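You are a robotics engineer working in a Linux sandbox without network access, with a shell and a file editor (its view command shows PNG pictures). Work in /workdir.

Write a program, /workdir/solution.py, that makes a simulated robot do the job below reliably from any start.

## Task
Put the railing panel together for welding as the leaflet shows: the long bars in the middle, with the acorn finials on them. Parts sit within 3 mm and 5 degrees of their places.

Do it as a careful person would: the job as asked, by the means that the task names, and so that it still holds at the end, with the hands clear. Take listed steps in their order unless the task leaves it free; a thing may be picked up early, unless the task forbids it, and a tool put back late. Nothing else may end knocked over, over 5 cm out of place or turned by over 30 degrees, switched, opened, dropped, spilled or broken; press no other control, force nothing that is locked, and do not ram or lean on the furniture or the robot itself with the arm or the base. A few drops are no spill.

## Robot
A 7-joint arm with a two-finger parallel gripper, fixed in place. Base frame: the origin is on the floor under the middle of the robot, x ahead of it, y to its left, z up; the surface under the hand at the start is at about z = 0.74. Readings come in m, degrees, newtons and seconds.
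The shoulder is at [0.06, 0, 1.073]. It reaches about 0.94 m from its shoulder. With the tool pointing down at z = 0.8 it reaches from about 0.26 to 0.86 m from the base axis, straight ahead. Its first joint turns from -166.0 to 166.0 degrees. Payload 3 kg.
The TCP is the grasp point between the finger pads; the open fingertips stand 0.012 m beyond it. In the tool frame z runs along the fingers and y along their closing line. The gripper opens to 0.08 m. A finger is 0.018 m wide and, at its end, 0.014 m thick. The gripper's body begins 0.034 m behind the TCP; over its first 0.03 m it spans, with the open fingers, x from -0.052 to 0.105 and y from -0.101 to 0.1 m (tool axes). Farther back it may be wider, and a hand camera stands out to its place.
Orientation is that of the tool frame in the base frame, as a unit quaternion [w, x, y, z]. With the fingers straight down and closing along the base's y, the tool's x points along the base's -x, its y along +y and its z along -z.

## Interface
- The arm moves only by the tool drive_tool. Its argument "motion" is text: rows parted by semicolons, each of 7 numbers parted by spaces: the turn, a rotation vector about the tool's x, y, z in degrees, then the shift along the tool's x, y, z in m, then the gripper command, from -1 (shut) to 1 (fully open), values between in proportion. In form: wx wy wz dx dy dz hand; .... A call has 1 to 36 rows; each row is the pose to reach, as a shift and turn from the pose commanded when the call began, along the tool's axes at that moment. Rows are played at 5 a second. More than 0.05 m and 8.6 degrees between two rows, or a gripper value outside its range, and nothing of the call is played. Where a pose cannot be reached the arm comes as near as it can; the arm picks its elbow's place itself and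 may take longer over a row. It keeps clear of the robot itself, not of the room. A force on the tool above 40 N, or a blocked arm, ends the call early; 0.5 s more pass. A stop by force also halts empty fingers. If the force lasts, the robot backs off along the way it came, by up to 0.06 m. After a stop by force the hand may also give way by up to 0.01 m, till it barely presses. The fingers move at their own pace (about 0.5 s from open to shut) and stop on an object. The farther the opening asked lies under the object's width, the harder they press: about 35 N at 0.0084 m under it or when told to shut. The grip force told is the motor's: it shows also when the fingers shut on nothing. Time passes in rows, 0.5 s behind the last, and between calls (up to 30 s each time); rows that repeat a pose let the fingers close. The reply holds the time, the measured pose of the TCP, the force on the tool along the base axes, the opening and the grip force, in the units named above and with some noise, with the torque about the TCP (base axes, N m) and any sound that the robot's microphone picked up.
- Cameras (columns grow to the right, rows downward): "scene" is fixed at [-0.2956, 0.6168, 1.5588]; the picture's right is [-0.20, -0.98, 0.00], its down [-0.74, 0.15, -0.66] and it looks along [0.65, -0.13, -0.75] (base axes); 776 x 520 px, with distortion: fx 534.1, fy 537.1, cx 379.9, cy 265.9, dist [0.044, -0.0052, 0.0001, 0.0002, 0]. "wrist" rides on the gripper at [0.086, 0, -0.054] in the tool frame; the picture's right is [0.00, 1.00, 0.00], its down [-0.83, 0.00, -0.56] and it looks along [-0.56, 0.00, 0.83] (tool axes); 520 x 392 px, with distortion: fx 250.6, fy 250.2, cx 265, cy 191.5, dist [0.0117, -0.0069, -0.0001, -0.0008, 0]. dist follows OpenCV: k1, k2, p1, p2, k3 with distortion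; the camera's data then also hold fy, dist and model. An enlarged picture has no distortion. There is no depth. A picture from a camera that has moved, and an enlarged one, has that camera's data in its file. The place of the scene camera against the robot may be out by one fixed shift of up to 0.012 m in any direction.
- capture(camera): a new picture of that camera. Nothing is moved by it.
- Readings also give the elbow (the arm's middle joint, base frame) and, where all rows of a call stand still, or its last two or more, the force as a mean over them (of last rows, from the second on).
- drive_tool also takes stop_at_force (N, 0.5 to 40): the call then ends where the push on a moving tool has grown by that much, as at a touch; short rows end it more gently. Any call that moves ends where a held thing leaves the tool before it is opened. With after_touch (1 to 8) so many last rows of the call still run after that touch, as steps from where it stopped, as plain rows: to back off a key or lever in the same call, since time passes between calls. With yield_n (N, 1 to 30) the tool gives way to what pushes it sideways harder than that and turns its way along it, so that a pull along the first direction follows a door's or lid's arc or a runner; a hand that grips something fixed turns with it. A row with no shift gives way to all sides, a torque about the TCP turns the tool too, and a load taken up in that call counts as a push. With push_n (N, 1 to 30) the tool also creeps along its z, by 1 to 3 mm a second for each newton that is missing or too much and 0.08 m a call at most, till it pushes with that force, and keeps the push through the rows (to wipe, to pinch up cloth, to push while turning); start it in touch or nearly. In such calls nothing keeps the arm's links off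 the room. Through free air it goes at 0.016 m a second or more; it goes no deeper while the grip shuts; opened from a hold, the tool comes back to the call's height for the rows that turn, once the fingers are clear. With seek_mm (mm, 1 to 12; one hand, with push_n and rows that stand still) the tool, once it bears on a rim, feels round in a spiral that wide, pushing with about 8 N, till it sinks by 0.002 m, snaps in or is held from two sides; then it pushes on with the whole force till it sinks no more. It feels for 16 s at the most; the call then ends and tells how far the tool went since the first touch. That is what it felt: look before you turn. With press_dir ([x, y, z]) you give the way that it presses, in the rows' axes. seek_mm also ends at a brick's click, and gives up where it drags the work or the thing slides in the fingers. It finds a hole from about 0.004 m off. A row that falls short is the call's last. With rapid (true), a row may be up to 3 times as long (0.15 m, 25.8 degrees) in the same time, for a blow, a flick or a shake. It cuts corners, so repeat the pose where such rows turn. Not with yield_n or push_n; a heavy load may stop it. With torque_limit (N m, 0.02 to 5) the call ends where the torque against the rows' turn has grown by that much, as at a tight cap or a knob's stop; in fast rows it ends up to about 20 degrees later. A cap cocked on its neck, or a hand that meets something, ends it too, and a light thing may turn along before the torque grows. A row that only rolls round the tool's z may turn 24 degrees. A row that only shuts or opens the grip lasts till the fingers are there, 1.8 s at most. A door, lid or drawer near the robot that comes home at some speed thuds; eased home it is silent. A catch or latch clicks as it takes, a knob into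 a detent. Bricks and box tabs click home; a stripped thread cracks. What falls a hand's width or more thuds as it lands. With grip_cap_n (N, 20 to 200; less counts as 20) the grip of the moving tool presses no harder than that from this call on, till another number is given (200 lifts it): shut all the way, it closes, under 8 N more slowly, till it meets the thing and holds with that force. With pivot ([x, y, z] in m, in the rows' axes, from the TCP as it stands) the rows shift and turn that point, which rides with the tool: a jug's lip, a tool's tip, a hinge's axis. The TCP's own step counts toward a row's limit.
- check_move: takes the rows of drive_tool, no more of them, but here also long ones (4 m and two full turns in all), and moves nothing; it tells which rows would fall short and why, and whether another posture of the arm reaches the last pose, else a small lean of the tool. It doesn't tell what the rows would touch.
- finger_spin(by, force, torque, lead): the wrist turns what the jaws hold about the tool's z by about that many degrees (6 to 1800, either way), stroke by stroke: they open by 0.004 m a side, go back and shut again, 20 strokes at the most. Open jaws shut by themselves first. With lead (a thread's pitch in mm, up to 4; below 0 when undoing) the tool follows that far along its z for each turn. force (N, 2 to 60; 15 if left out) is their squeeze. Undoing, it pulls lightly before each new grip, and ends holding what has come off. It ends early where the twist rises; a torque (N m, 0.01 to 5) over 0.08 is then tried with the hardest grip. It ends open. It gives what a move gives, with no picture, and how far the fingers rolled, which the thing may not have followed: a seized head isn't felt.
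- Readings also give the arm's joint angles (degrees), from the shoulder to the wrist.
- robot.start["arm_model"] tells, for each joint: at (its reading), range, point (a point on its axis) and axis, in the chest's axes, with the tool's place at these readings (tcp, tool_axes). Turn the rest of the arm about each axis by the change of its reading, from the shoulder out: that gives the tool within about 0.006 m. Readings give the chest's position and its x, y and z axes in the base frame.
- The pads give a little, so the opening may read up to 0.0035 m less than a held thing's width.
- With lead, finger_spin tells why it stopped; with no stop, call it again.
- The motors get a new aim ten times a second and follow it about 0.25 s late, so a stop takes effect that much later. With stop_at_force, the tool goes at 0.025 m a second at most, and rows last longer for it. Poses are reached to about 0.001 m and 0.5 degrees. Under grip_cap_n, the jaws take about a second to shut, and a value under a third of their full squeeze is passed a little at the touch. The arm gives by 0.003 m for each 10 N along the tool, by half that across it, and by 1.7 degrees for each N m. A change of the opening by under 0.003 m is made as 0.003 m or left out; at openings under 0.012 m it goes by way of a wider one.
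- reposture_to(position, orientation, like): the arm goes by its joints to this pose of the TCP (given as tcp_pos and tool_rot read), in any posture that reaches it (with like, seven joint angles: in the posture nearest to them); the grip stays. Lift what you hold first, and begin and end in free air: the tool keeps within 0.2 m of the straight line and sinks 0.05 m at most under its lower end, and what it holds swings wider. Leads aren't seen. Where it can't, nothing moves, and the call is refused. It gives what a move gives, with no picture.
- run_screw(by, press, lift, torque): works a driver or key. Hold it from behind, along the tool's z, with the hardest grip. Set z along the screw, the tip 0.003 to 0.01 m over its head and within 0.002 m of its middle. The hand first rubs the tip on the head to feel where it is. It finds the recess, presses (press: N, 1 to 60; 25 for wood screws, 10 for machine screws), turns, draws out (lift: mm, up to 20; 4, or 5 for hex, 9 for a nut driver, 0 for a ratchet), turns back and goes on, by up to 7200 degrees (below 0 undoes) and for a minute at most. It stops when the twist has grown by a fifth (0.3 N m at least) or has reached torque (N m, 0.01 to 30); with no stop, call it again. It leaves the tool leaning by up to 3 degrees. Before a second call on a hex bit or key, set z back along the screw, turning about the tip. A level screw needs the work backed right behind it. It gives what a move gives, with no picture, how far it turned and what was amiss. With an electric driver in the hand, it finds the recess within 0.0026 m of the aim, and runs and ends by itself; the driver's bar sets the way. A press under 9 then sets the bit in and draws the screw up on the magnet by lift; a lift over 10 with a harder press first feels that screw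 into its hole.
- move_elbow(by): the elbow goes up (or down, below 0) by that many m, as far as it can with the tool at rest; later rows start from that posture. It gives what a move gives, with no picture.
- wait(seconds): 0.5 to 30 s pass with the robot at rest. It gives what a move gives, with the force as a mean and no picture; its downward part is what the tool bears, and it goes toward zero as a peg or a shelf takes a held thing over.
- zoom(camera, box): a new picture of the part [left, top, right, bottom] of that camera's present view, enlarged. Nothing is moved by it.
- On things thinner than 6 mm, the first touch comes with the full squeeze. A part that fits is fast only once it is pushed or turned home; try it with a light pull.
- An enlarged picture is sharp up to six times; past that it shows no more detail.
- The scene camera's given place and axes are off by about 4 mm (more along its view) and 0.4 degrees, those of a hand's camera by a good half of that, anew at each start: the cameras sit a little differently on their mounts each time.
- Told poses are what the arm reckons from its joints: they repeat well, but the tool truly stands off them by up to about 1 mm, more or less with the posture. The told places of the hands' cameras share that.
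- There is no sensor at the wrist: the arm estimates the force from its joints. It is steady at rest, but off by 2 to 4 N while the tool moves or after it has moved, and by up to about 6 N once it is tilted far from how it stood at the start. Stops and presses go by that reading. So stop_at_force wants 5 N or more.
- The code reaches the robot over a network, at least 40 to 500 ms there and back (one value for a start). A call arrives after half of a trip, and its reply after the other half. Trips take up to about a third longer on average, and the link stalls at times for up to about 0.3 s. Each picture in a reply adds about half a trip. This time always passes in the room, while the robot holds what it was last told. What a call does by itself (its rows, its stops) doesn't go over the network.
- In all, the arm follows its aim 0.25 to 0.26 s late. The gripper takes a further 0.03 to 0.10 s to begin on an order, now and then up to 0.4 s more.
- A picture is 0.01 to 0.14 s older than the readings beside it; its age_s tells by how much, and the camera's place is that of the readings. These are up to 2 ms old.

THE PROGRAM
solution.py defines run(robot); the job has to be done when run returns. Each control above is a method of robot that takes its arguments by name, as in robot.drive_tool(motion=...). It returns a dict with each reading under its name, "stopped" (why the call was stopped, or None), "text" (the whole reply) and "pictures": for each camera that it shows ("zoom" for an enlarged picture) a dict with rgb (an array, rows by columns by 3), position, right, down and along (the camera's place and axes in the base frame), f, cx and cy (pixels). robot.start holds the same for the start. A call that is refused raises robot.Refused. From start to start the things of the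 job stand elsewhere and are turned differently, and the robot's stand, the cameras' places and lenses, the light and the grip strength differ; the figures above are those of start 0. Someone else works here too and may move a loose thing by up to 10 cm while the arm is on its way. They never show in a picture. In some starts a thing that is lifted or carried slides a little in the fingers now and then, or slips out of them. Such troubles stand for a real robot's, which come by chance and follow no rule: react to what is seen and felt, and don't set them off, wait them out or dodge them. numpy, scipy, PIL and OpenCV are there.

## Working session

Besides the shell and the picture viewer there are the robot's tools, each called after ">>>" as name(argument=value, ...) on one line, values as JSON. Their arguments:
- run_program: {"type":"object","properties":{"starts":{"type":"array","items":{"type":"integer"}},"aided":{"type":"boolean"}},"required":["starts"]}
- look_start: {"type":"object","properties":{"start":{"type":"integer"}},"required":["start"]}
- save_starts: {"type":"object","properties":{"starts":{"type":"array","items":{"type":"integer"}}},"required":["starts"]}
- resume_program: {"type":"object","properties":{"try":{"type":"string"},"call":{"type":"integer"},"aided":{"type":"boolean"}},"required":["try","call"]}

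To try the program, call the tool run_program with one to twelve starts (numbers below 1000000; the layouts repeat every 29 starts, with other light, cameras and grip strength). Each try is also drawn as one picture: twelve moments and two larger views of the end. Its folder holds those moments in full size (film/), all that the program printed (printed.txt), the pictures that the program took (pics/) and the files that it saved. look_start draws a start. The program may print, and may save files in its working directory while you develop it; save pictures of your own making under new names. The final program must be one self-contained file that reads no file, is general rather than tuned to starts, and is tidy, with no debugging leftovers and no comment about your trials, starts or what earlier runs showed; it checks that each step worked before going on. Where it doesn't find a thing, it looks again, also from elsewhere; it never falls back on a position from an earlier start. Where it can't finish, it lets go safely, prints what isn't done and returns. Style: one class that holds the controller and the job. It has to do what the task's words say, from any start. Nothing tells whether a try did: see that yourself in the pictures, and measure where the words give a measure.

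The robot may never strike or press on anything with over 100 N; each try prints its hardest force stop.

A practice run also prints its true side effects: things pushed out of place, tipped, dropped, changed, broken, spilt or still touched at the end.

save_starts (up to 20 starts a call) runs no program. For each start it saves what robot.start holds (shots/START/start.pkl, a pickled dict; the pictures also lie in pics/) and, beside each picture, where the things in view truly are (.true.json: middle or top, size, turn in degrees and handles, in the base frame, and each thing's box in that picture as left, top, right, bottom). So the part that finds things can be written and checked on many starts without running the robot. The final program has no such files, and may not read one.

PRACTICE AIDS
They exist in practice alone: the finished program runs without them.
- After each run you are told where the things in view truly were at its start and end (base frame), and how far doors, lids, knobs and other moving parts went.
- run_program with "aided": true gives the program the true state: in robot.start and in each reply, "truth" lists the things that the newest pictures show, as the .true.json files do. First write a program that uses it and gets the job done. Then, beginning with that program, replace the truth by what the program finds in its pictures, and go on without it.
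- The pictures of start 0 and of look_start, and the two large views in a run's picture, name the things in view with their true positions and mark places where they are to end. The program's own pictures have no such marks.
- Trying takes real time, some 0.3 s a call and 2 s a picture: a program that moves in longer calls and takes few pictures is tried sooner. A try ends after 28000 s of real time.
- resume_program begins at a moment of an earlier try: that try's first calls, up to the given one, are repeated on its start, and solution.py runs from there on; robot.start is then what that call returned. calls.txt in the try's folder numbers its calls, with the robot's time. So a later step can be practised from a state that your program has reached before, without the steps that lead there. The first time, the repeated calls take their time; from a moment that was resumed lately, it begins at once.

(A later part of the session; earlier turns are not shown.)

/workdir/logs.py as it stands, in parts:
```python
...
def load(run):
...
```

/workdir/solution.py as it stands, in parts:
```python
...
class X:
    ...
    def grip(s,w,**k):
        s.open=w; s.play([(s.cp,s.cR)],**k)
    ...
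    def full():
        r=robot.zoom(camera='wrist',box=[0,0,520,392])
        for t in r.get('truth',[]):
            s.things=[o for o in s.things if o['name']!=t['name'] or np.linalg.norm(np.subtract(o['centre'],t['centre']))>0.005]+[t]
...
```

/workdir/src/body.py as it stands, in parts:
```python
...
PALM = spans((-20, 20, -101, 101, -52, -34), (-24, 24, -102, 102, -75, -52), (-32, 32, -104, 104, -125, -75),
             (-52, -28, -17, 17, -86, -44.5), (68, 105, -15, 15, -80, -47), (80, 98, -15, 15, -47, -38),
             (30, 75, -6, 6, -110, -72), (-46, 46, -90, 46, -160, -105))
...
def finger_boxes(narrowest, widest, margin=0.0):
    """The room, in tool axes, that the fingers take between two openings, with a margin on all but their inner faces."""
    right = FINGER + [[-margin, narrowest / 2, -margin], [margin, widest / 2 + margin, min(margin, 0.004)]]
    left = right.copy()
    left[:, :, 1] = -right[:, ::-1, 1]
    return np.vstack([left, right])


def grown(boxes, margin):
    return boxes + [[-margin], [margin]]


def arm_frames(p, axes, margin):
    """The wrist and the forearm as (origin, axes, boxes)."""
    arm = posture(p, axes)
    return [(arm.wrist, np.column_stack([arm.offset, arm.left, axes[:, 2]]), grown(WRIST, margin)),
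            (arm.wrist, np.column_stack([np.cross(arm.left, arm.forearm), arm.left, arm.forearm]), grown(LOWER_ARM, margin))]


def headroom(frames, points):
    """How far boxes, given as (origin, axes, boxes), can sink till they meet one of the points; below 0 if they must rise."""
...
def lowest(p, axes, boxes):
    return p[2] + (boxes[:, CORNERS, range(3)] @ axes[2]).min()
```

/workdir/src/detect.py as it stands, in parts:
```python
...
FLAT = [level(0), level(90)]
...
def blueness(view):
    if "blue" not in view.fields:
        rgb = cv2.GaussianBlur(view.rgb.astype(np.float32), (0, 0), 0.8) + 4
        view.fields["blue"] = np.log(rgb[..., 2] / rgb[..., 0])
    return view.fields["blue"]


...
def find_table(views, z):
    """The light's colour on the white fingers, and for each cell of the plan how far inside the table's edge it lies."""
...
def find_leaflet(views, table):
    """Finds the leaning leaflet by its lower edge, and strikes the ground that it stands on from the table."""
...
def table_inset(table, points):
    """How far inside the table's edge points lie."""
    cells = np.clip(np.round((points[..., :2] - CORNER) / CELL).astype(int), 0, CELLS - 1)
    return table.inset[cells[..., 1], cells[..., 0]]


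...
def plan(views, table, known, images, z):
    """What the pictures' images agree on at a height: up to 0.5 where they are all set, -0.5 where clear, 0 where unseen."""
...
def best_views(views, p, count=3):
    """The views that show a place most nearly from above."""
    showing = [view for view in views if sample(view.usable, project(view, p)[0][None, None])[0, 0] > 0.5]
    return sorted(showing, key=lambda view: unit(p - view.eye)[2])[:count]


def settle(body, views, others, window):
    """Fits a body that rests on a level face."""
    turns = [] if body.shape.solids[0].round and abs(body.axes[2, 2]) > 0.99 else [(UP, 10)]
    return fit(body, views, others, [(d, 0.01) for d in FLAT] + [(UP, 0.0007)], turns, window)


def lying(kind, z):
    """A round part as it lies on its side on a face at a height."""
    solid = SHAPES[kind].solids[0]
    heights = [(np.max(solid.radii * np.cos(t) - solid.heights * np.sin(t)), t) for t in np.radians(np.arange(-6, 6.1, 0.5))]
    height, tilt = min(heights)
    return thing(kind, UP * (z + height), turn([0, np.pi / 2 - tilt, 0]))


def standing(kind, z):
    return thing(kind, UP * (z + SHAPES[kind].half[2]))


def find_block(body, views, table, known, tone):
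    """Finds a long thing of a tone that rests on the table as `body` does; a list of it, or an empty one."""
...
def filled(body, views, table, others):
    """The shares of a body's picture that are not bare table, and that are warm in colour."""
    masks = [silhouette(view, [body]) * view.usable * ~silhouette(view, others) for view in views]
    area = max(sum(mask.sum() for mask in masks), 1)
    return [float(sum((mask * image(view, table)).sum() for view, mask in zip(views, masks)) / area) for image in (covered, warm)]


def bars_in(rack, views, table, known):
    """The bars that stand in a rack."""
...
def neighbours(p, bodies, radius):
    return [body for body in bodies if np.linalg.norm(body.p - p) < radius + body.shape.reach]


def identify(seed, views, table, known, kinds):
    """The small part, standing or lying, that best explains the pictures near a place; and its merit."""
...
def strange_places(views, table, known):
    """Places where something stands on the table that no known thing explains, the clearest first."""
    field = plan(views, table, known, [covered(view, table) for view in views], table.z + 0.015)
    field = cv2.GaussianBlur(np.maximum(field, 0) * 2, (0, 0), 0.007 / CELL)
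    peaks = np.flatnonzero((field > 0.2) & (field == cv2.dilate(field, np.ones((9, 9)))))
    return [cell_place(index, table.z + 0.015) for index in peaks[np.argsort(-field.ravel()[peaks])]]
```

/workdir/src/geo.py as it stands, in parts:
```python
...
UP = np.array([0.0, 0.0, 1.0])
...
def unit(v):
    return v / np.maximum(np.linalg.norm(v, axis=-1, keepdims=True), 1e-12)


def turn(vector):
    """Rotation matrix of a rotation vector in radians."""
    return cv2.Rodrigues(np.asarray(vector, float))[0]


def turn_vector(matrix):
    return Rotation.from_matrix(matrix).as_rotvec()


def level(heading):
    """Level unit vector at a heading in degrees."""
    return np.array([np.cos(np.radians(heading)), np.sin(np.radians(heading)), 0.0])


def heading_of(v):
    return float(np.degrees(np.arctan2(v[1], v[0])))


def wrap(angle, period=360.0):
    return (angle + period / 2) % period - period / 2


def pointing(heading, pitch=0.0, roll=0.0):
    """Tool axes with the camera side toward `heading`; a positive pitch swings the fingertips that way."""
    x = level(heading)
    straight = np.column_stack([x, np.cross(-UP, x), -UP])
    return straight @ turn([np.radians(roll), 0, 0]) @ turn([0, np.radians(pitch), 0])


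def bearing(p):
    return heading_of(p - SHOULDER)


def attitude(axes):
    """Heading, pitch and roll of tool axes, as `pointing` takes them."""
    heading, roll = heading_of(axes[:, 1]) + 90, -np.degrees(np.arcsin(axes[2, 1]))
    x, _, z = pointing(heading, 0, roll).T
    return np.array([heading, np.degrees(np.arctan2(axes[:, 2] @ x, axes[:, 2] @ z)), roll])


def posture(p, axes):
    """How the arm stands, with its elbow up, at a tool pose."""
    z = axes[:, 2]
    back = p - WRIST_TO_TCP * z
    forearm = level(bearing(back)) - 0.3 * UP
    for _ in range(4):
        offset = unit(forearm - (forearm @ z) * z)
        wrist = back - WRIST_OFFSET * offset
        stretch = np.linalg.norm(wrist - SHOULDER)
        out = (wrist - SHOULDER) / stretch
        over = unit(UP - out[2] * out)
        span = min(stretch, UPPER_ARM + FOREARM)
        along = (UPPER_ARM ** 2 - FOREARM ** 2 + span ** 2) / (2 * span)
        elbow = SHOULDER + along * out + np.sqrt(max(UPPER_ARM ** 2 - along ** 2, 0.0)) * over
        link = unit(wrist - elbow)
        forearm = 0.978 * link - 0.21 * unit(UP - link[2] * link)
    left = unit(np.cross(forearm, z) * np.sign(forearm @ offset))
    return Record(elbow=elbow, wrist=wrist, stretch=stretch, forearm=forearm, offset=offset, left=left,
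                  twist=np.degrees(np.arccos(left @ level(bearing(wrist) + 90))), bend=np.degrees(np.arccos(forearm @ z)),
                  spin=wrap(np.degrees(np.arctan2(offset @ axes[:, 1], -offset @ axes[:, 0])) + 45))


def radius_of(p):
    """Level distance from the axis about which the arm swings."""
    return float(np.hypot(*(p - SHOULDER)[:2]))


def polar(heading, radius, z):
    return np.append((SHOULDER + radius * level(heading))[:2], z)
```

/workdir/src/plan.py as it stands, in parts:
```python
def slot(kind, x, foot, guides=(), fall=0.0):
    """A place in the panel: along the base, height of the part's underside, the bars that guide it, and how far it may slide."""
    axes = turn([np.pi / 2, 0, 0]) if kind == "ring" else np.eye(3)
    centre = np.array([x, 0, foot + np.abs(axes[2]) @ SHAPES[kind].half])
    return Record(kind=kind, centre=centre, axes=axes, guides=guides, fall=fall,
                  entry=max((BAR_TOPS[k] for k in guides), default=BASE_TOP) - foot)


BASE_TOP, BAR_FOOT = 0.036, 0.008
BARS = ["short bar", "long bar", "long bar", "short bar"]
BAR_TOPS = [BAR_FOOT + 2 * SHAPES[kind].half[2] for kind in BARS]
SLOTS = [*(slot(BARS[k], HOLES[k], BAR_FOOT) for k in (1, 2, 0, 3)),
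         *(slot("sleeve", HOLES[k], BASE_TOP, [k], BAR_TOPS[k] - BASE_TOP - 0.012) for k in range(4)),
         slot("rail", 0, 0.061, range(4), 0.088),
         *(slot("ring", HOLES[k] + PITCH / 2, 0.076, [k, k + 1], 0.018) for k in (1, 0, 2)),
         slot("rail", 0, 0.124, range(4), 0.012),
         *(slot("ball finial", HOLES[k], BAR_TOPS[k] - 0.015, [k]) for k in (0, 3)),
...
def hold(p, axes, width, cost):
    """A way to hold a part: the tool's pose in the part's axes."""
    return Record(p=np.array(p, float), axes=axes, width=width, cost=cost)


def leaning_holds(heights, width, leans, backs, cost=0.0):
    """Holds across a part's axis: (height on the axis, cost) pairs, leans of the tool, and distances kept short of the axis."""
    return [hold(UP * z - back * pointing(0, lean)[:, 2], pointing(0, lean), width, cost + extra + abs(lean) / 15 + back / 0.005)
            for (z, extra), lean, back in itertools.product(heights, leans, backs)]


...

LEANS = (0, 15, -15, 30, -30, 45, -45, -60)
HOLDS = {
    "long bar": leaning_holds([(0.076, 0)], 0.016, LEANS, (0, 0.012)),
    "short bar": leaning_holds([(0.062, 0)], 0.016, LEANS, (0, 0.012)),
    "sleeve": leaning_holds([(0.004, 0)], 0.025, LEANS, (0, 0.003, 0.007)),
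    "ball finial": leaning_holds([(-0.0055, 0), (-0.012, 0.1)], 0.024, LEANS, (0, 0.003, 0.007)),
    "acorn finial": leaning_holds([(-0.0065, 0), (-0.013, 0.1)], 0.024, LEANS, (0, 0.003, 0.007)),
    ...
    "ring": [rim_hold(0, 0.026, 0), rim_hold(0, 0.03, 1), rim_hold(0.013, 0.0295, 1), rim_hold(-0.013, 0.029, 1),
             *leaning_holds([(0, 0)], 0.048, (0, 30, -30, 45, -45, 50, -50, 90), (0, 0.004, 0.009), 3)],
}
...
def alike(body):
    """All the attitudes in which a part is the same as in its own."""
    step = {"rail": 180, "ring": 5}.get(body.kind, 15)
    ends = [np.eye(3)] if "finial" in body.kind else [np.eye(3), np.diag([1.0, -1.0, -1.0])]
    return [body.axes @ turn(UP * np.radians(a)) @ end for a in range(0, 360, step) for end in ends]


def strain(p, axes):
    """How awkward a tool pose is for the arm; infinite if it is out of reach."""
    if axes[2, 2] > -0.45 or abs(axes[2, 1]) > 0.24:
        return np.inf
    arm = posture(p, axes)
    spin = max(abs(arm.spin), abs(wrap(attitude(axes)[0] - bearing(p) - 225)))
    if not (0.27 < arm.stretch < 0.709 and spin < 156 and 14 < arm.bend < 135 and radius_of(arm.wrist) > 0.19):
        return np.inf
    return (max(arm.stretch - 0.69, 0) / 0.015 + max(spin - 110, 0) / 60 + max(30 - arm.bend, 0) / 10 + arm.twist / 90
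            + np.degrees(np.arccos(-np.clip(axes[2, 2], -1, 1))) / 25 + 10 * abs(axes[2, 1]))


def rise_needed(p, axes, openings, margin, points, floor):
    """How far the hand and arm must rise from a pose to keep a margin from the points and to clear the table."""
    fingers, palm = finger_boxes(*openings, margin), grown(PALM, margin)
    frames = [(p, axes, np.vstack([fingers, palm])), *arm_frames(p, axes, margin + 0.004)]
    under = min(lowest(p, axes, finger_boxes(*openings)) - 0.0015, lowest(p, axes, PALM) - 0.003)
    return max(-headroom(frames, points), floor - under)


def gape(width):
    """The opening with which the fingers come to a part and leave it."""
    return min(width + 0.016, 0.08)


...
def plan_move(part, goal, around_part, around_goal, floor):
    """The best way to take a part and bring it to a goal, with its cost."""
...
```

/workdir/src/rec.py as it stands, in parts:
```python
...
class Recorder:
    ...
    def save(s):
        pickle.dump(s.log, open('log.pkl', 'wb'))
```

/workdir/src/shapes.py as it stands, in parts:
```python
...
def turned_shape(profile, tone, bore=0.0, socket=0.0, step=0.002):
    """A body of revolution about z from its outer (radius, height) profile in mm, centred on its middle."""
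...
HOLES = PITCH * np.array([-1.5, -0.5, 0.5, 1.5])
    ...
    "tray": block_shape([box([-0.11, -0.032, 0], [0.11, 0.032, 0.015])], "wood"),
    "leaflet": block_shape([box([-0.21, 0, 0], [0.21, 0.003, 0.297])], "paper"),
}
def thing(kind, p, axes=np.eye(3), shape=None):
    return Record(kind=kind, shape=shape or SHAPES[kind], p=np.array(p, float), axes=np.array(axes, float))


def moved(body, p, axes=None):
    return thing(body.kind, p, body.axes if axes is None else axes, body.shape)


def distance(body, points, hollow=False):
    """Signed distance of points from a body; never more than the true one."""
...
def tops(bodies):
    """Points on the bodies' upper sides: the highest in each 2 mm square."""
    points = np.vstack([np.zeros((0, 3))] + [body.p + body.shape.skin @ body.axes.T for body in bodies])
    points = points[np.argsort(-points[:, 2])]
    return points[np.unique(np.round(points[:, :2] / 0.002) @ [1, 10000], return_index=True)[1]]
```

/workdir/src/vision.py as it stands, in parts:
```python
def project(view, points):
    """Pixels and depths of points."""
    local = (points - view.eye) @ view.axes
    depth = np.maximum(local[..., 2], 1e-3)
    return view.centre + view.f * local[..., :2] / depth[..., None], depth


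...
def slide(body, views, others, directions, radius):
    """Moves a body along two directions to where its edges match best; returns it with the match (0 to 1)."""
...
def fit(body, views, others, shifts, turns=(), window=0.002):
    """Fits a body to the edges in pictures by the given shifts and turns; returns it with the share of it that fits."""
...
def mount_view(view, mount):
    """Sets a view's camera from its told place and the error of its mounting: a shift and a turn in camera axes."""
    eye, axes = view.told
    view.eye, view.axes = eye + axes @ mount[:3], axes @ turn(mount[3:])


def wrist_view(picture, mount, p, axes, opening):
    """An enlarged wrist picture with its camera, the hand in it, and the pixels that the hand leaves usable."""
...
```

```bash
cd /workdir && python - <<'E'
s=open('/workdir/src/plan.py').read()
s=s.replace('''    return Record(kind=kind, centre=centre, axes=axes, guides=guides, fall=fall,
''','''    return Record(kind=kind, centre=centre, axes=axes, guides=guides, fall=fall, care=400 if kind == "ring" else 10,
''')
s=s.replace("LEANS = (0, 15, -15, 30, -30, 45, -45, -60)","LEANS = (0, 15, -15, 30, -30, 45, -45, -60, 90)")
s=s.replace('''"long bar": leaning_holds([(0.076, 0)], 0.016, LEANS, (0, 0.012)),
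    "short bar": leaning_holds([(0.062, 0)], 0.016, LEANS, (0, 0.012)),''','''"long bar": leaning_holds([(0.076, 0)], 0.016, LEANS[:-1], (0, 0.013)) + leaning_holds([(0, 0)], 0.016, [90], [0.007]),
    "short bar": leaning_holds([(0.062, 0)], 0.016, LEANS[:-1], (0, 0.013)) + leaning_holds([(0, 0)], 0.016, [90], [0.007]),''')
s=s.replace('''*leaning_holds([(0, 0)], 0.048, (0, 30, -30, 45, -45, 50, -50, 90), (0, 0.004, 0.009), 3)],''','''hold([-0.003, 0, 0.013], pointing(0, 57), 0.048, 5),
             *leaning_holds([(0, 0)], 0.048, (0, 30, 45, 60, 90, -60, -45, -30), [0.008], 1)],''')
s=s.replace('''    arm = posture(p, axes)
    spin''','''    arm, tilt = posture(p, axes), angle_between(axes[:, 2], -UP)
    spin''').replace("+ np.degrees(np.arccos(-np.clip(axes[2, 2], -1, 1))) / 25 + 10","+ tilt / 25 + (tilt / 35) ** 2 + 10")
open('/workdir/src/plan.py','w').write(s)
s=open('/workdir/src/geo.py').read()
s=s.replace('''def wrap(''','''def angle_between(a, b):
    return float(np.degrees(np.arccos(np.clip(a @ b, -1, 1))))


def swing(a, b):
    """The least turn that brings one direction onto another."""
    return turn(unit(np.cross(a, b)) * np.radians(angle_between(a, b)))


def wrap(''')
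s=s.replace("twist=np.degrees(np.arccos(left @ level(bearing(wrist) + 90))), bend=np.degrees(np.arccos(forearm @ z)),","twist=angle_between(left, level(bearing(wrist) + 90)), bend=angle_between(forearm, z),")
open('/workdir/src/geo.py','w').write(s)
s=open('/workdir/src/vision.py').read()
s+='''

def part_of(body, low, high):
    """A body with only those of its edges that lie between two heights on its axis."""
    edges = body.shape.edges
    return thing(body.kind, body.p, body.axes, Record(**{**vars(body.shape), "edges": edges[(edges[:, 2] > low) & (edges[:, 2] < high)]}))
'''
open('/workdir/src/vision.py','w').write(s)
E
cat > src/main.py <<'E'


class Setback(Exception):
    """A step did not work, and the table has to be looked over before the next attempt."""


class PanelBuilder:
    """Drives the arm and builds the railing panel."""

    TABLE_HEIGHT = 0.74
    SMALL_PARTS = ("sleeve", "ring", "ball finial", "acorn finial")

    def __init__(self, robot):
        self.robot = robot
        self.read(robot.start)
        self.aim, self.opening = (self.p, self.axes), 0.08
        camera = robot.start["pictures"]["wrist"]
        self.lens = Record(eye=(camera["position"] - self.p) @ self.axes, f=camera["f"], centre=np.array([camera["cx"], camera["cy"]]),
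                           axes=self.axes.T @ np.column_stack([camera[name] for name in ("right", "down", "along")]),
                           size=np.array(camera["rgb"].shape[1::-1]))
        self.mount, self.floor = np.zeros(6), self.TABLE_HEIGHT
        self.table = self.base = self.load = None
        self.fixtures, self.loose, self.placed, self.surveys = [], [], [], 0

    # Moving

    def read(self, reply):
        w, x, y, z = reply["tool_rot"]
        self.p, self.axes = np.array(reply["tcp_pos"]), Rotation.from_quat([x, y, z, w]).as_matrix()
        self.width, self.elbow = reply["width"], np.array(reply["elbow"])

    def play(self, poses, step=0.04, **options):
        """Goes through poses in steps of at most the given length; false if a force ended that early."""
        rows, (p, axes) = [], self.aim
        for next_p, next_axes in poses:
            rotation = turn_vector(axes.T @ next_axes)
            count = int(max(np.linalg.norm(next_p - p) / step, np.degrees(np.linalg.norm(rotation)) / 8.2)) + 1
            rows += [(p + (next_p - p) * t, axes @ turn(rotation * t)) for t in np.arange(1, count + 1) / count]
            p, axes = next_p, next_axes
        while rows:
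            p, axes = self.aim
            count = 1
            while count < min(len(rows), 36) and np.linalg.norm(turn_vector(axes.T @ rows[count][1])) < 2.9:
                count += 1
            batch, rows = rows[:count], rows[count:]
            numbers = [[*np.degrees(turn_vector(axes.T @ a)), *((q - p) @ axes), self.opening / 0.04 - 1] for q, a in batch]
            reply = self.robot.drive_tool(motion="; ".join(" ".join(f"{n:.5f}" for n in row) for row in numbers), **options)
            self.read(reply)
            astray = np.linalg.norm(self.p - batch[-1][0]) > 0.012 or np.linalg.norm(turn_vector(self.axes.T @ batch[-1][1])) > 0.07
            self.aim = (self.p, self.axes) if reply["stopped"] or astray else batch[-1]
            if self.load and (self.width < 0.008 or "left the tool" in str(reply["stopped"])):
                kind, self.load = self.load.kind, None
                raise Setback(f"the {kind} slipped out of the fingers")
            if reply["stopped"] or astray:
                return False
        return True

    def go(self, *poses, step=0.04):
        """Goes through poses in free air and comes to rest at the last."""
        if not self.play([*poses, poses[-1]], step):
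            raise Setback("the arm was stopped on its way")

    def feel(self, p, axes, force=9):
        """Creeps to a pose; false if it met something before."""
        return self.play([(p, axes)], 0.005, stop_at_force=force)

    def set_opening(self, opening):
        self.opening = opening
        self.play([self.aim])

    def safe_height(self, p, axes, points):
        """The least height at which the arm, and what it holds, pass well over everything at a place."""
        margin, widest = 0.02, max(self.width, self.opening)
        frames = [(p, axes, np.vstack([finger_boxes(-2 * margin, widest + 2 * margin, margin) + [[0], [1]] * UP * 0.012, grown(PALM, margin)]))]
        if self.load:
            half = self.load.shape.half
            frames.append((p + axes @ self.load.p, axes @ self.load.axes, grown(np.array([[-half, half]]), margin)))
        over_table = self.floor + 0.01 - min(lowest(*frame) for frame in frames)
        return p[2] + max(over_table, -headroom(frames + arm_frames(p, axes, margin), points))

    def fly(self, p, axes):
        """Rises, swings round the robot over all that is in the way, and ends at a pose or as far above it as is safe."""
        ends = [self.aim, (p, axes)]
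        places = np.array([[bearing(q), radius_of(q)] for q, _ in ends])
        attitudes = np.array([attitude(a) for _, a in ends])
        attitudes[:, 0] = places[:, 0] + 225 + wrap(attitudes[:, 0] - places[:, 0] - 225)
        if abs(attitudes[1, 0] - attitudes[0, 0]) > 40:
            attitudes = np.array([attitudes[0], attitudes[0] * [1, 0, 0], attitudes[1] * [1, 0, 0], attitudes[1]])
        turned = np.append(0, np.cumsum(np.linalg.norm(np.diff(attitudes, axis=0), axis=1) + 1e-3))
        length = np.hypot(np.radians(places[1, 0] - places[0, 0]) * places[:, 1].max(), places[1, 1] - places[0, 1])
        progress = np.linspace(0, 1, int(max(length / 0.03, turned[-1] / 7.5)) + 2)
        points, route, needs = tops(self.obstacles()), [], []
        for t in progress:
            angle, radius = places[0] + t * (places[1] - places[0])
            lean = pointing(*(np.interp(t * turned[-1], turned, column) for column in attitudes.T))
            q = polar(angle, radius, self.aim[0][2] + t * (p[2] - self.aim[0][2]))
            while 0 < t < 1 and posture(q, lean).stretch > 0.7:
                q = q - 0.005 * level(angle)
            route.append((q, lean))
            needs.append(max(self.safe_height(q, lean, points), q[2]))
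        needs = ndimage.maximum_filter1d(needs, 3) if len(needs) > 2 else np.full(2, max(needs))
        heights = np.minimum(np.maximum.accumulate(needs), np.maximum.accumulate(needs[::-1])[::-1])
        self.go(*[(np.append(q[:2], z), lean) for (q, lean), z in zip(route[:1] + route, [heights[0], *heights])])
        if self.elbow[2] < posture(self.p, self.axes).elbow[2] - 0.02:
            self.read(self.robot.move_elbow(by=0.2))

    def travel(self, p, axes):
        """Flies over a pose whose way down is known to be free, and sinks to it."""
        self.fly(p, axes)
        if self.aim[0][2] > p[2] + 1e-4:
            self.go((p, axes), step=0.025)

    # Seeing

    def look(self, target=None, radius=0.0):
        """A wrist picture: the whole view, or enlarged to a radius around a target."""
        size = self.lens.size
        centre, half = size / 2, size / 2
        if target is not None:
            pixel, depth = project(self.lens, (target - self.p) @ self.axes)
            half = half * np.clip(radius * self.lens.f / depth / half[1], 1 / 6, 1)
            centre = np.clip(pixel, half, size - half)
        reply = self.robot.zoom(camera="wrist", box=[int(round(n)) for n in (*(centre - half), *(centre + half))])
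        return wrist_view(reply["pictures"]["zoom"], self.mount, self.p, self.axes, self.width)

    def seat(self, place):
        """The part as it sits at a place in the panel."""
        return thing(place.kind, self.base.p + self.base.axes @ place.centre, self.base.axes @ place.axes)

    def panel(self):
        return [self.base, *map(self.seat, self.placed)] if self.base else []

    def obstacles(self, without=None):
        return self.fixtures + self.panel() + [part for part in self.loose if part is not without]

    def carried(self):
        """The held part where it is now."""
        return moved(self.load, self.p + self.axes @ self.load.p, self.axes @ self.load.axes)

    def sweep(self):
        """Pictures of the whole table from above, taken from other places each time."""
        radius, offset = ((0.58, 0), (0.66, 11), (0.5, -6), (0.62, 5))[self.surveys % 4]
        self.surveys += 1
        first, views = bearing(self.base.p if self.base else self.p) + offset, []
        for way, rows in ((-1, slice(0, 50)), (1, slice(60, 170))):
            for angle in first + 22 * way * np.arange(way > 0, 6):
                self.fly(polar(angle, radius, self.floor + 0.33), pointing(angle + 270, 22))
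                views.append(self.look())
                if (blueness(views[-1])[rows] > 0.3).mean() < 0.2 or abs(angle) > 130:
                    break
        return views

    def find_fixtures(self, views):
        """Finds the table, the leaflet and the base."""
        self.table = find_table(views, self.floor)
        self.fixtures = find_leaflet(views, self.table)
        if self.base and self.refit_base(best_views(views, self.base.p), 0.008):
            return
        found = find_block(thing("base", UP * self.floor), views, self.table, self.fixtures, "steel")
        if not found:
            raise Setback("the base is not to be seen")
        self.base = found[0]

    def refit_base(self, views, window, covers=()):
        """Measures the base again near where it was; false if it is not there."""
        base, share = settle(moved(self.base, np.append(self.base.p[:2], self.floor)), views, [*self.panel()[1:], *covers], window)
        if share > 0.5:
            self.base = base
        return share > 0.5

    def calibrate(self):
        """Finds how the wrist camera sits on its mount from pictures of the base in several attitudes."""
        views, middle = [], self.base.p + BASE_TOP * UP
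        for heading, pitch in ((270, 30), (330, 0), (255, 0), (180, 0), (105, 0), (105, 30)):
            self.fly(middle + 0.21 * UP, pointing(bearing(middle) + heading, pitch))
            views.append(self.look(middle, 0.12))
        mount, base, share = calibrate(self.base, views)
        if share < 0.55:
            raise Setback("the base does not look the same from all sides")
        self.mount, self.base, self.floor = mount, base, base.p[2]

    def examine(self, p):
        """Two enlarged pictures of a place from above."""
        views = []
        for side, inward in ((-1, 0.03), (1, -0.03)):
            radius = np.clip(radius_of(p) - inward, 0.36, 0.7)
            angle = bearing(p) + np.degrees((0.06 + 0.07 * side) / radius)
            self.fly(polar(angle, radius, self.floor + 0.22), pointing(angle + 270, 22))
            views.append(self.look(p, 0.07))
        return views

    def survey(self):
        """Looks over the whole table and notes where everything is."""
        views = self.sweep()
        self.find_fixtures(views)
        if not self.mount.any():
            self.calibrate()
            for view in views:
                mount_view(view, self.mount)
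                view.fields.pop("table")
            self.find_fixtures(views)
        self.loose, table = [], self.table
        for kind in ("tray", "rack"):
            self.fixtures += find_block(thing(kind, UP * table.z), views, table, self.obstacles(), "wood")
        for rack in [body for body in self.fixtures if body.kind == "rack"]:
            self.loose += bars_in(rack, views, table, self.obstacles())
        for rest in (standing("rail", table.z), lying("long bar", table.z), lying("short bar", table.z)):
            for _ in range(self.missing(rest.kind)):
                self.loose += find_block(rest, views, table, self.obstacles(), "steel")
        doubtful = []
        for p in strange_places(views, table, self.obstacles()):
            part, merit = identify(p, best_views(views, p), table, self.obstacles(), self.SMALL_PARTS)
            if merit > 0.68 and not self.taken(part.p):
                self.loose.append(part)
            else:
                doubtful.append(p)
        for p in doubtful[:8]:
            if not self.taken(p):
                self.study(p, self.examine(p))

    def study(self, p, views):
        """Notes what close pictures show around a place: a part, or else something to keep away from."""
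        for seed in strange_places(views, self.table, self.obstacles()):
            if np.linalg.norm(seed - p) < 0.04 and not self.taken(seed):
                part, merit = identify(seed, views, self.table, self.obstacles(), self.SMALL_PARTS)
                if merit > 0.5:
                    self.loose.append(part)
                else:
                    self.fixtures.append(thing("unknown", seed))

    def taken(self, p):
        return any(distance(body, p) < 0.008 for body in self.obstacles())

    def missing(self, kind):
        """How many parts of a kind are neither in the panel nor known to lie about."""
        return sum(place.kind == kind for place in SLOTS) - sum(body.kind == kind for body in self.placed + self.loose)

    # Handling

    def pick(self, move):
        """Takes a part, after a last look at it and at the room around it."""
        part, (p, axes) = move.part, move.pick
        self.opening = gape(move.grip.width)
        self.travel(p + 0.075 * UP, axes)
        view, others = self.look(), self.obstacles(without=part)
        near = neighbours(part.p, others, 0.15)
        seen, share = settle(slide(part, [view], near, FLAT, 0.012)[0], [view], near, 0.003)
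        if share < 0.5 or filled(seen, [view], self.table, near)[0] < 0.6:
            raise Setback(f"the {part.kind} is not where it was")
        if any(np.linalg.norm((q - p)[:2]) < 0.07 for q in strange_places([view], self.table, others + [seen])):
            raise Setback(f"something new lies next to the {part.kind}")
        change = seen.axes @ part.axes.T
        p, axes = seen.p + change @ (p - part.p), change @ axes
        p[2] = max(p[2], move.pick[0][2])
        self.go((p + 0.075 * UP, axes), (p + 0.035 * UP, axes), step=0.02)
        if not self.feel(p, axes, 12):
            raise Setback(f"the hand met something on its way to the {part.kind}")
        self.set_opening(0.0)
        self.loose = [other for other in self.loose if other is not part]
        if abs(self.width + 0.0005 - move.grip.width) > 0.0045:
            raise Setback(f"the fingers did not close on the {part.kind}")
        self.load = moved(part, -move.grip.p @ move.grip.axes, move.grip.axes.T)
        self.go((p + 0.035 * UP, axes), step=0.012)

    def measure_load(self, views):
        """Measures how the held part sits in the fingers."""
        views = [Record(**{**vars(view), "usable": view.frame}) for view in views]
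        x, y, z = self.axes.T
        covers, part = [views[0].hand], self.carried()
        best = (None, 0.0)
        for angles in ((0,), (-3, 3, -7, 7), (-12, 12, -20, 20, -30, 30)):
            for swivel in (turn(y * np.radians(angle)) for angle in angles):
                guess = slide(moved(part, self.p + swivel @ (part.p - self.p), swivel @ part.axes), views, covers, [x, z], 0.007)[0]
                fitted = fit(guess, views, covers, [(x, 0.002), (z, 0.002), (y, 0.001)], [(y, 3), (x, 1), (z, 0.3)], 0.002)
                best = max(best, fitted, key=lambda pair: pair[1])
            if best[1] > 0.62:
                break
        part, share = best
        if share < 0.4:
            raise Setback(f"the {self.load.kind} sits askew in the fingers")
        self.load = moved(part, (part.p - self.p) @ self.axes, self.axes.T @ part.axes)

    def lean_of_bars(self, place, views):
        """How far the tips of the bars that guide a part stand, on average, from straight above their holes."""
        shifts = []
        for k in place.guides:
            bar = thing(BARS[k], self.base.p + self.base.axes @ [HOLES[k], 0, (BAR_FOOT + BAR_TOPS[k]) / 2])
            covers = [body for body in self.panel() if np.linalg.norm(body.p - bar.p) > 0.001] + [self.carried()]
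            tip = part_of(bar, bar.shape.half[2] - 0.02, 1)
            tip, share = fit(slide(tip, views, covers, FLAT, 0.005)[0], views, covers, [(d, 0.003) for d in FLAT] + [(UP, 0.0003)])
            if share > 0.5:
                shifts.append((tip.p - bar.p) * [1, 1, 0])
        return np.mean(shifts, axis=0) if shifts else np.zeros(3)

    def tool_pose(self, goal):
        """The tool pose, nearest to the present one, that puts the held part where a goal is."""
        part = self.carried()
        if part.kind == "rail":
            change = max((axes @ part.axes.T for axes in alike(goal)), key=np.trace)
        else:
            change = swing(part.axes[:, 2], goal.axes[:, 2] * np.sign(part.axes[:, 2] @ goal.axes[:, 2]))
        axes = change @ self.axes
        return goal.p - axes @ self.load.p, axes

    def line_up(self, place, move):
        """Brings the held part just over the way into its place; returns the tool pose at which it is seated."""
        lift = UP * (place.entry + 0.02)
        for _ in range(3):
            planned = move.goal.body
            self.travel(move.release.p + lift, move.release.axes)
            mouth = self.seat(place).p + lift - UP * (np.abs(planned.axes[2]) @ planned.shape.half)
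            views = [self.look()] if place.kind == "rail" else [self.look(), self.look(mouth, 0.04)]
            self.measure_load(views)
            if not self.refit_base(views, 0.005, [self.carried()]):
                raise Setback("the base is not where it was")
            seat = self.seat(place)
            seat = moved(seat, seat.p + self.lean_of_bars(place, views))
            move.release.p, move.release.axes = self.tool_pose(seat)
            if np.linalg.norm(move.release.p + lift - self.p) < 0.008 and np.linalg.norm(turn_vector(self.axes.T @ move.release.axes)) < 0.07:
                return seat
        raise Setback(f"the {place.kind} does not hold still in the fingers")

    def insert(self, place, move):
        """Lowers the held part into its place as far as the hand has room, and lets it go."""
        points = tops(neighbours(move.goal.body.p, self.obstacles(), 0.45))
        for _ in range(4):
            seat = self.line_up(place, move)
            p, axes = move.release.p, move.release.axes
            rise = max(rise_needed(p, axes, (move.grip.width, gape(move.grip.width)), min(move.release.margin, 0.003), points, self.floor), 0)
            if rise > place.fall + 0.004:
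                raise Setback(f"the hand has no room to set the {place.kind} in")
            self.go((p + UP * (place.entry + 0.005), axes))
            part = self.carried()
            mouth = part.p - part.axes[:, 2] * part.axes[2, 2] * part.shape.half[2] * (place.kind != "ring")
            p = p + (seat.p - mouth) * [1, 1, 0]
            self.feel(p + UP * (rise if rise else -0.002), axes)
            if self.p[2] < p[2] + rise + 0.003:
                self.let_go(move.grip)
                return
            self.go((self.aim[0] + 0.01 * UP, self.aim[1]), step=0.01)
        raise Setback(f"the {place.kind} does not go in")

    def let_go(self, grip):
        self.load = None
        self.set_opening(gape(grip.width))
        self.go((self.aim[0] + 0.03 * UP, self.aim[1]), step=0.015)

    def misfit(self, place, views):
        """By how many tolerances the pictures show a part off its place; infinite if they don't show it there."""
        seat = self.seat(place)
        covers = [self.base, *(self.seat(other) for other in self.placed if other is not place)]
        part = slide(seat, views, covers, FLAT, 0.008 if place.kind == "ring" else 0.003)[0]
        turns = [(UP, 5)] if place.kind in ("ring", "rail") else [(d, 1) for d in FLAT]
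        part, share = fit(part, views, covers, [(d, 0.002) for d in FLAT] + [(UP, 0.001)], turns)
        if share < 0.45:
            return np.inf
        return max(np.linalg.norm(part.p - seat.p) / 0.003, np.degrees(np.linalg.norm(turn_vector(part.axes @ seat.axes.T))) / 5)

    def goal(self, place):
        return Record(body=self.seat(place), fall=place.fall, care=place.care)

    def set_down(self, move):
        """Puts the held part down on a free spot of the table."""
        p, axes = move.release.p, move.release.axes
        self.travel(p + 0.04 * UP, axes)
        view = self.look()
        if any(np.linalg.norm((q - p)[:2]) < 0.06 for q in strange_places([view], self.table, self.obstacles() + [self.carried()])):
            raise Setback(f"the spot for the {self.load.kind} is taken")
        self.measure_load([view])
        p, axes = self.tool_pose(move.goal.body)
        self.go((p + 0.025 * UP, axes), step=0.02)
        self.feel(p - 0.002 * UP, axes, 7)
        self.let_go(move.grip)
        self.loose.append(move.goal.body)

    def resting_places(self, part):
        """Goals on free spots of the table, away from the panel, where a part can be taken again with ease."""
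        points = tops(self.obstacles(without=part))[:, :2]
        spots = [polar(bearing(self.base.p) + a, r, 0) for a in range(-80, 81, 4) for r in np.arange(0.44, 0.7, 0.03)]
        rests = [lying(part.kind, self.floor)] if part.kind == "ring" or "bar" in part.kind else [standing(part.kind, self.floor)]
        if part.kind != "rail" and abs(part.axes[2, 2]) < 0.5 and abs(rests[0].axes[2, 2]) > 0.5:
            rests.append(lying(part.kind, self.floor))
        for rest in rests:
            for heading in (90, 270, 135, 45, 225, 315, 0, 180)[:1 if rest.shape.solids[0].round and rest.axes[2, 2] > 0.5 else 8]:
                rated = []
                for spot in spots:
                    body = moved(rest, rest.p + spot, turn(UP * np.radians(bearing(spot) + heading)) @ rest.axes)
                    line = body.p + np.outer(np.linspace(-1, 1, 7), body.axes[:, body.shape.half.argmax()] * body.shape.half.max())
                    room = min(np.linalg.norm(points - line[:, None, :2], axis=2).min(), table_inset(self.table, line).min())
                    apart = distance(self.base, body.p)
                    if room > 0.045:
                        rated.append((min(room, 0.09) + 0.5 * min(apart, 0.2) - 0.1 * np.linalg.norm(body.p - part.p), body))
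                if rated:
                    yield Record(body=max(rated, key=lambda pair: pair[0])[1], fall=0.0, care=0)

    def restage(self, part, good_for=lambda body: True):
        """Moves a part to a spot that serves the purpose better; false if there is no way to."""
        others = self.obstacles(without=part)
        for goal in self.resting_places(part):
            move = plan_move(part, goal, others, others, self.floor)[1]
            if move and good_for(goal.body):
                self.pick(move)
                self.set_down(move)
                return True
        return False

    def plan_for(self, part, place, others):
        return plan_move(part, self.goal(place), others, others, self.floor)

    def make_room(self):
        """Before the bars go up, moves the parts that they would keep the hand from."""
        for part in [part for part in self.loose if "bar" not in part.kind and distance(self.base, part.p) < 0.16]:
            step = max(k for k, place in enumerate(SLOTS) if place.kind == part.kind)
            later = [*self.fixtures, self.base, *map(self.seat, SLOTS[:step])]
            if self.plan_for(part, SLOTS[step], later)[0] > 12:
                self.restage(part, lambda body: self.plan_for(body, SLOTS[step], later)[0] <= 12)

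    def prepare(self, place):
        """The move that brings a part to a place; a part that lies badly, or another one in its way, is put aside first."""
        for _ in range(3):
            parts = sorted((part for part in self.loose if part.kind == place.kind), key=lambda part: -radius_of(part.p))
            if not parts:
                raise Setback(f"no {place.kind} is to be seen")
            cost, move = np.inf, None
            for part in parts[::-1]:
                cost, move = min((cost, move), self.plan_for(part, place, self.obstacles(without=part)), key=lambda pair: pair[0])
                if cost < 6:
                    break
            if move:
                return move
            if not any(self.restage(part, lambda body: self.plan_for(body, place, self.obstacles(without=part))[1]) for part in parts):
                in_the_way = [other for part in parts for other in neighbours(part.p, self.loose, 0.04) if other.kind != place.kind]
                if not any(self.restage(other) for other in in_the_way):
                    break
        raise Setback(f"the hand cannot get at the {place.kind}")

    def install(self, place):
        """Brings a part to its place and checks that it sits there."""
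        if "bar" in place.kind:
            self.make_room()
        move = self.prepare(place)
        self.pick(move)
        self.insert(place, move)
        self.placed.append(place)
        self.fly(self.aim[0] + 0.04 * UP, self.aim[1])
        seat = self.seat(place)
        views = [self.look(seat.p, seat.shape.reach + 0.03)]
        if self.misfit(place, views) > 1:
            print("misfit", place.kind)

    def recover(self):
        """Gets the hand empty and clear after a setback."""
        self.load = None
        self.set_opening(max(self.opening, min(self.width + 0.016, 0.08)))
        self.go((self.aim[0] + 0.03 * UP, self.aim[1]), step=0.015)

    def build(self):
        setbacks, surveyed = 0, False
        while len(self.placed) < len(SLOTS) and setbacks < 5:
            try:
                if not surveyed:
                    self.survey()
                surveyed = True
                self.install(SLOTS[len(self.placed)])
                setbacks = 0
            except Setback as setback:
                print(f"Setback: {setback}.")
                setbacks, surveyed = setbacks + 1, False
                self.recover()
        self.fly(polar(bearing(self.p), 0.5, self.floor + 0.33), pointing(bearing(self.p) + 225))
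E
python - <<'E'
s=open('/workdir/src/shapes.py').read()
s=s.replace('''    "leaflet":''','''    "unknown": turned_shape([(20, 0), (20, 60)], "any"),
    "leaflet":''')
open('/workdir/src/shapes.py','w').write(s)
E
cat > src/tail.py <<'E'
def run(robot):
    robot=Recorder(robot)
    import io,contextlib
    buf=io.StringIO();G=globals();t0=time.time()
    np.set_printoptions(precision=1,suppress=True,linewidth=200)
    def desc(b): return '%s %s z%s h%.0f'%(b.kind,np.round(b.p*1e3,1),np.round(b.axes[:,2],2).tolist(),heading_of(b.axes[:,0]))
    def note(*a): print('[%d %.0fs]'%(len(robot.log)-1,robot.last['time_s']),*a)
    def hook(owner,name,before=None,after=None):
        f=getattr(owner,name) if owner else G[name]
        def g(*a,**k):
            old=robot.tag
            if owner and name in TAGS: robot.tag=name
            c=before(*a,**k) if before else None
            try: r=f(*a,**k)
            finally: robot.tag=old
            if after: after(r,c,*a,**k)
            return r
        if owner: setattr(owner,name,g)
        else: G[name]=g
    TAGS=('sweep','calibrate','examine','pick','line_up','insert','set_down','install','recover','inspect','straighten')
    P=PanelBuilder;S=Record(share=None,worlds=[])
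    def keep(r,c,*a,**k): S.share=round(r[1],2)
    hook(None,'fit',after=keep)
    for n in ('sweep','examine','line_up','recover'): hook(P,n)
    hook(P,'calibrate',after=lambda r,c,s:note('mount',s.mount*1e3,desc(s.base)))
    def surveyed(r,c,s):
        note('survey', 'cpu %.0f'%time.process_time(),'missing',{k:s.missing(k) for k in HOLDS if s.missing(k)},[b.kind for b in s.fixtures],desc(s.base))
        print('     ','; '.join('%s%s %.0f %.0f'%(b.kind[:5],'' if (abs(b.axes[2,2])>.9)!=(b.kind=='ring') else '(toppled)',*b.p[:2]*1e3) for b in s.loose))
    hook(P,'survey',after=surveyed)
    hook(P,'study',before=lambda s,p,v:(len(s.loose),len(s.fixtures)),after=lambda r,c,s,p,v:note('study',p*1e3,[desc(b) for b in s.loose[c[0]:]+s.fixtures[c[1]:]],S.share))
    hook(P,'install',before=lambda s,p:note('=====',p.kind,round(p.centre[0],3)))
    hook(P,'pick',before=lambda s,m:note('pick',desc(m.part),'att',attitude(m.pick[1]),'grip',m.grip.p*1e3,'rel',attitude(m.release.axes),m.release.margin,round(m.release.rise,3)),after=lambda r,c,s,m:note('  gripped',s.width,S.share))
    hook(P,'measure_load',before=lambda s,v:s.load,after=lambda r,c,s,v:note('  load',(s.load.p-c.p)*1e3,np.degrees(turn_vector(s.load.axes@c.axes.T)),S.share))
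    hook(P,'refit_base',before=lambda s,*a:s.base,after=lambda r,c,s,*a:note('  base',(s.base.p-c.p)*1e3,S.share))
    hook(P,'lean_of_bars',after=lambda r,c,s,p,v:p.guides and note('  lean',r*1e3,S.share))
    hook(P,'feel',after=lambda r,c,s,p,*a:note('  feel',r,(s.p-p)*1e3,robot.last['ft_force']))
    hook(P,'misfit',after=lambda r,c,s,p,*a:note('  misfit',p.kind,round(r,2),S.share))
    hook(P,'set_down',before=lambda s,m:note('set down',desc(m.goal.body)));hook(P,'insert')
    def played(r,c,s,*a,**k):
        if not r and 'stop_at_force' not in k: note('  STOP',robot.last['stopped'],robot.last['joint angles'],robot.last['ft_force'])
    hook(P,'play',after=played)
    for n in ('inspect','straighten'):
        if hasattr(P,n): hook(P,n)
    def looked(r,c,s,*a,**k): robot.log[-1]['world']=dict(mount=s.mount,things=[(b.kind,b.p,b.axes) for b in s.obstacles()],load=s.load and (s.load.kind,s.load.p,s.load.axes),floor=s.floor,white=s.table and s.table.white)
    hook(P,'look',after=looked)
    with contextlib.redirect_stdout(buf):
        try: (G.get('job') or (lambda r:PanelBuilder(r).build()))(robot)
        except Exception: traceback.print_exc(file=buf)
        note('end real %.0f cpu %.0f'%(time.time()-t0,time.process_time()))
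    open('out.txt','w').write(buf.getvalue()); robot.save()
    print('\n'.join(l for l in buf.getvalue().split('\n') if l.startswith(('Setback','Not done','misfit')) or 'Error' in l)[-600:])
E
cat > mk.sh <<'E'
#!/bin/bash
cd /workdir/src; cat geo.py shapes.py body.py vision.py detect.py plan.py main.py rec.py $@ tail.py > ../solution.py; cd ..; python -c "exec(open('solution.py').read())"
E
chmod +x mk.sh; ./mk.sh; head -c 200 src/shapes.py
```

```text
def box(low, high, rounding=0.0, bore=0.0):
    """A box. Its edges along x may be rounded, and it may be drilled for the bars."""
    low, high = np.array(low, float), np.array(high, float)
    retur
```

```bash
cd /workdir && ls && wc -l src/*.py && cat mk.sh
```

```text
cal.pkl
fix.pkl
lib0.py
logs.py
meas.py
mk.sh
mont.py
ov.py
pics
runs
shots
solution.py
src
start0
t1.py
t2.py
t3.py
t4.py
t5.py
t6.py
t7.py
t8.py
t9.py
v
vt.py
world0.pkl
world1.pkl
world10.pkl
world13.pkl
world3.pkl
world6.pkl
world7.pkl
world9.pkl
   50 src/body.py
    3 src/cam14.py
  214 src/detect.py
   53 src/exp1.py
   51 src/exp1b.py
   21 src/exp2.py
   96 src/geo.py
  470 src/main.py
  152 src/plan.py
   22 src/rec.py
  141 src/shapes.py
   51 src/tail.py
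  233 src/vision.py
 1557 total
#!/bin/bash
cd /workdir/src; cat geo.py shapes.py body.py vision.py detect.py plan.py main.py rec.py $@ tail.py > ../solution.py; cd ..; python -c "exec(open('solution.py').read())"
```

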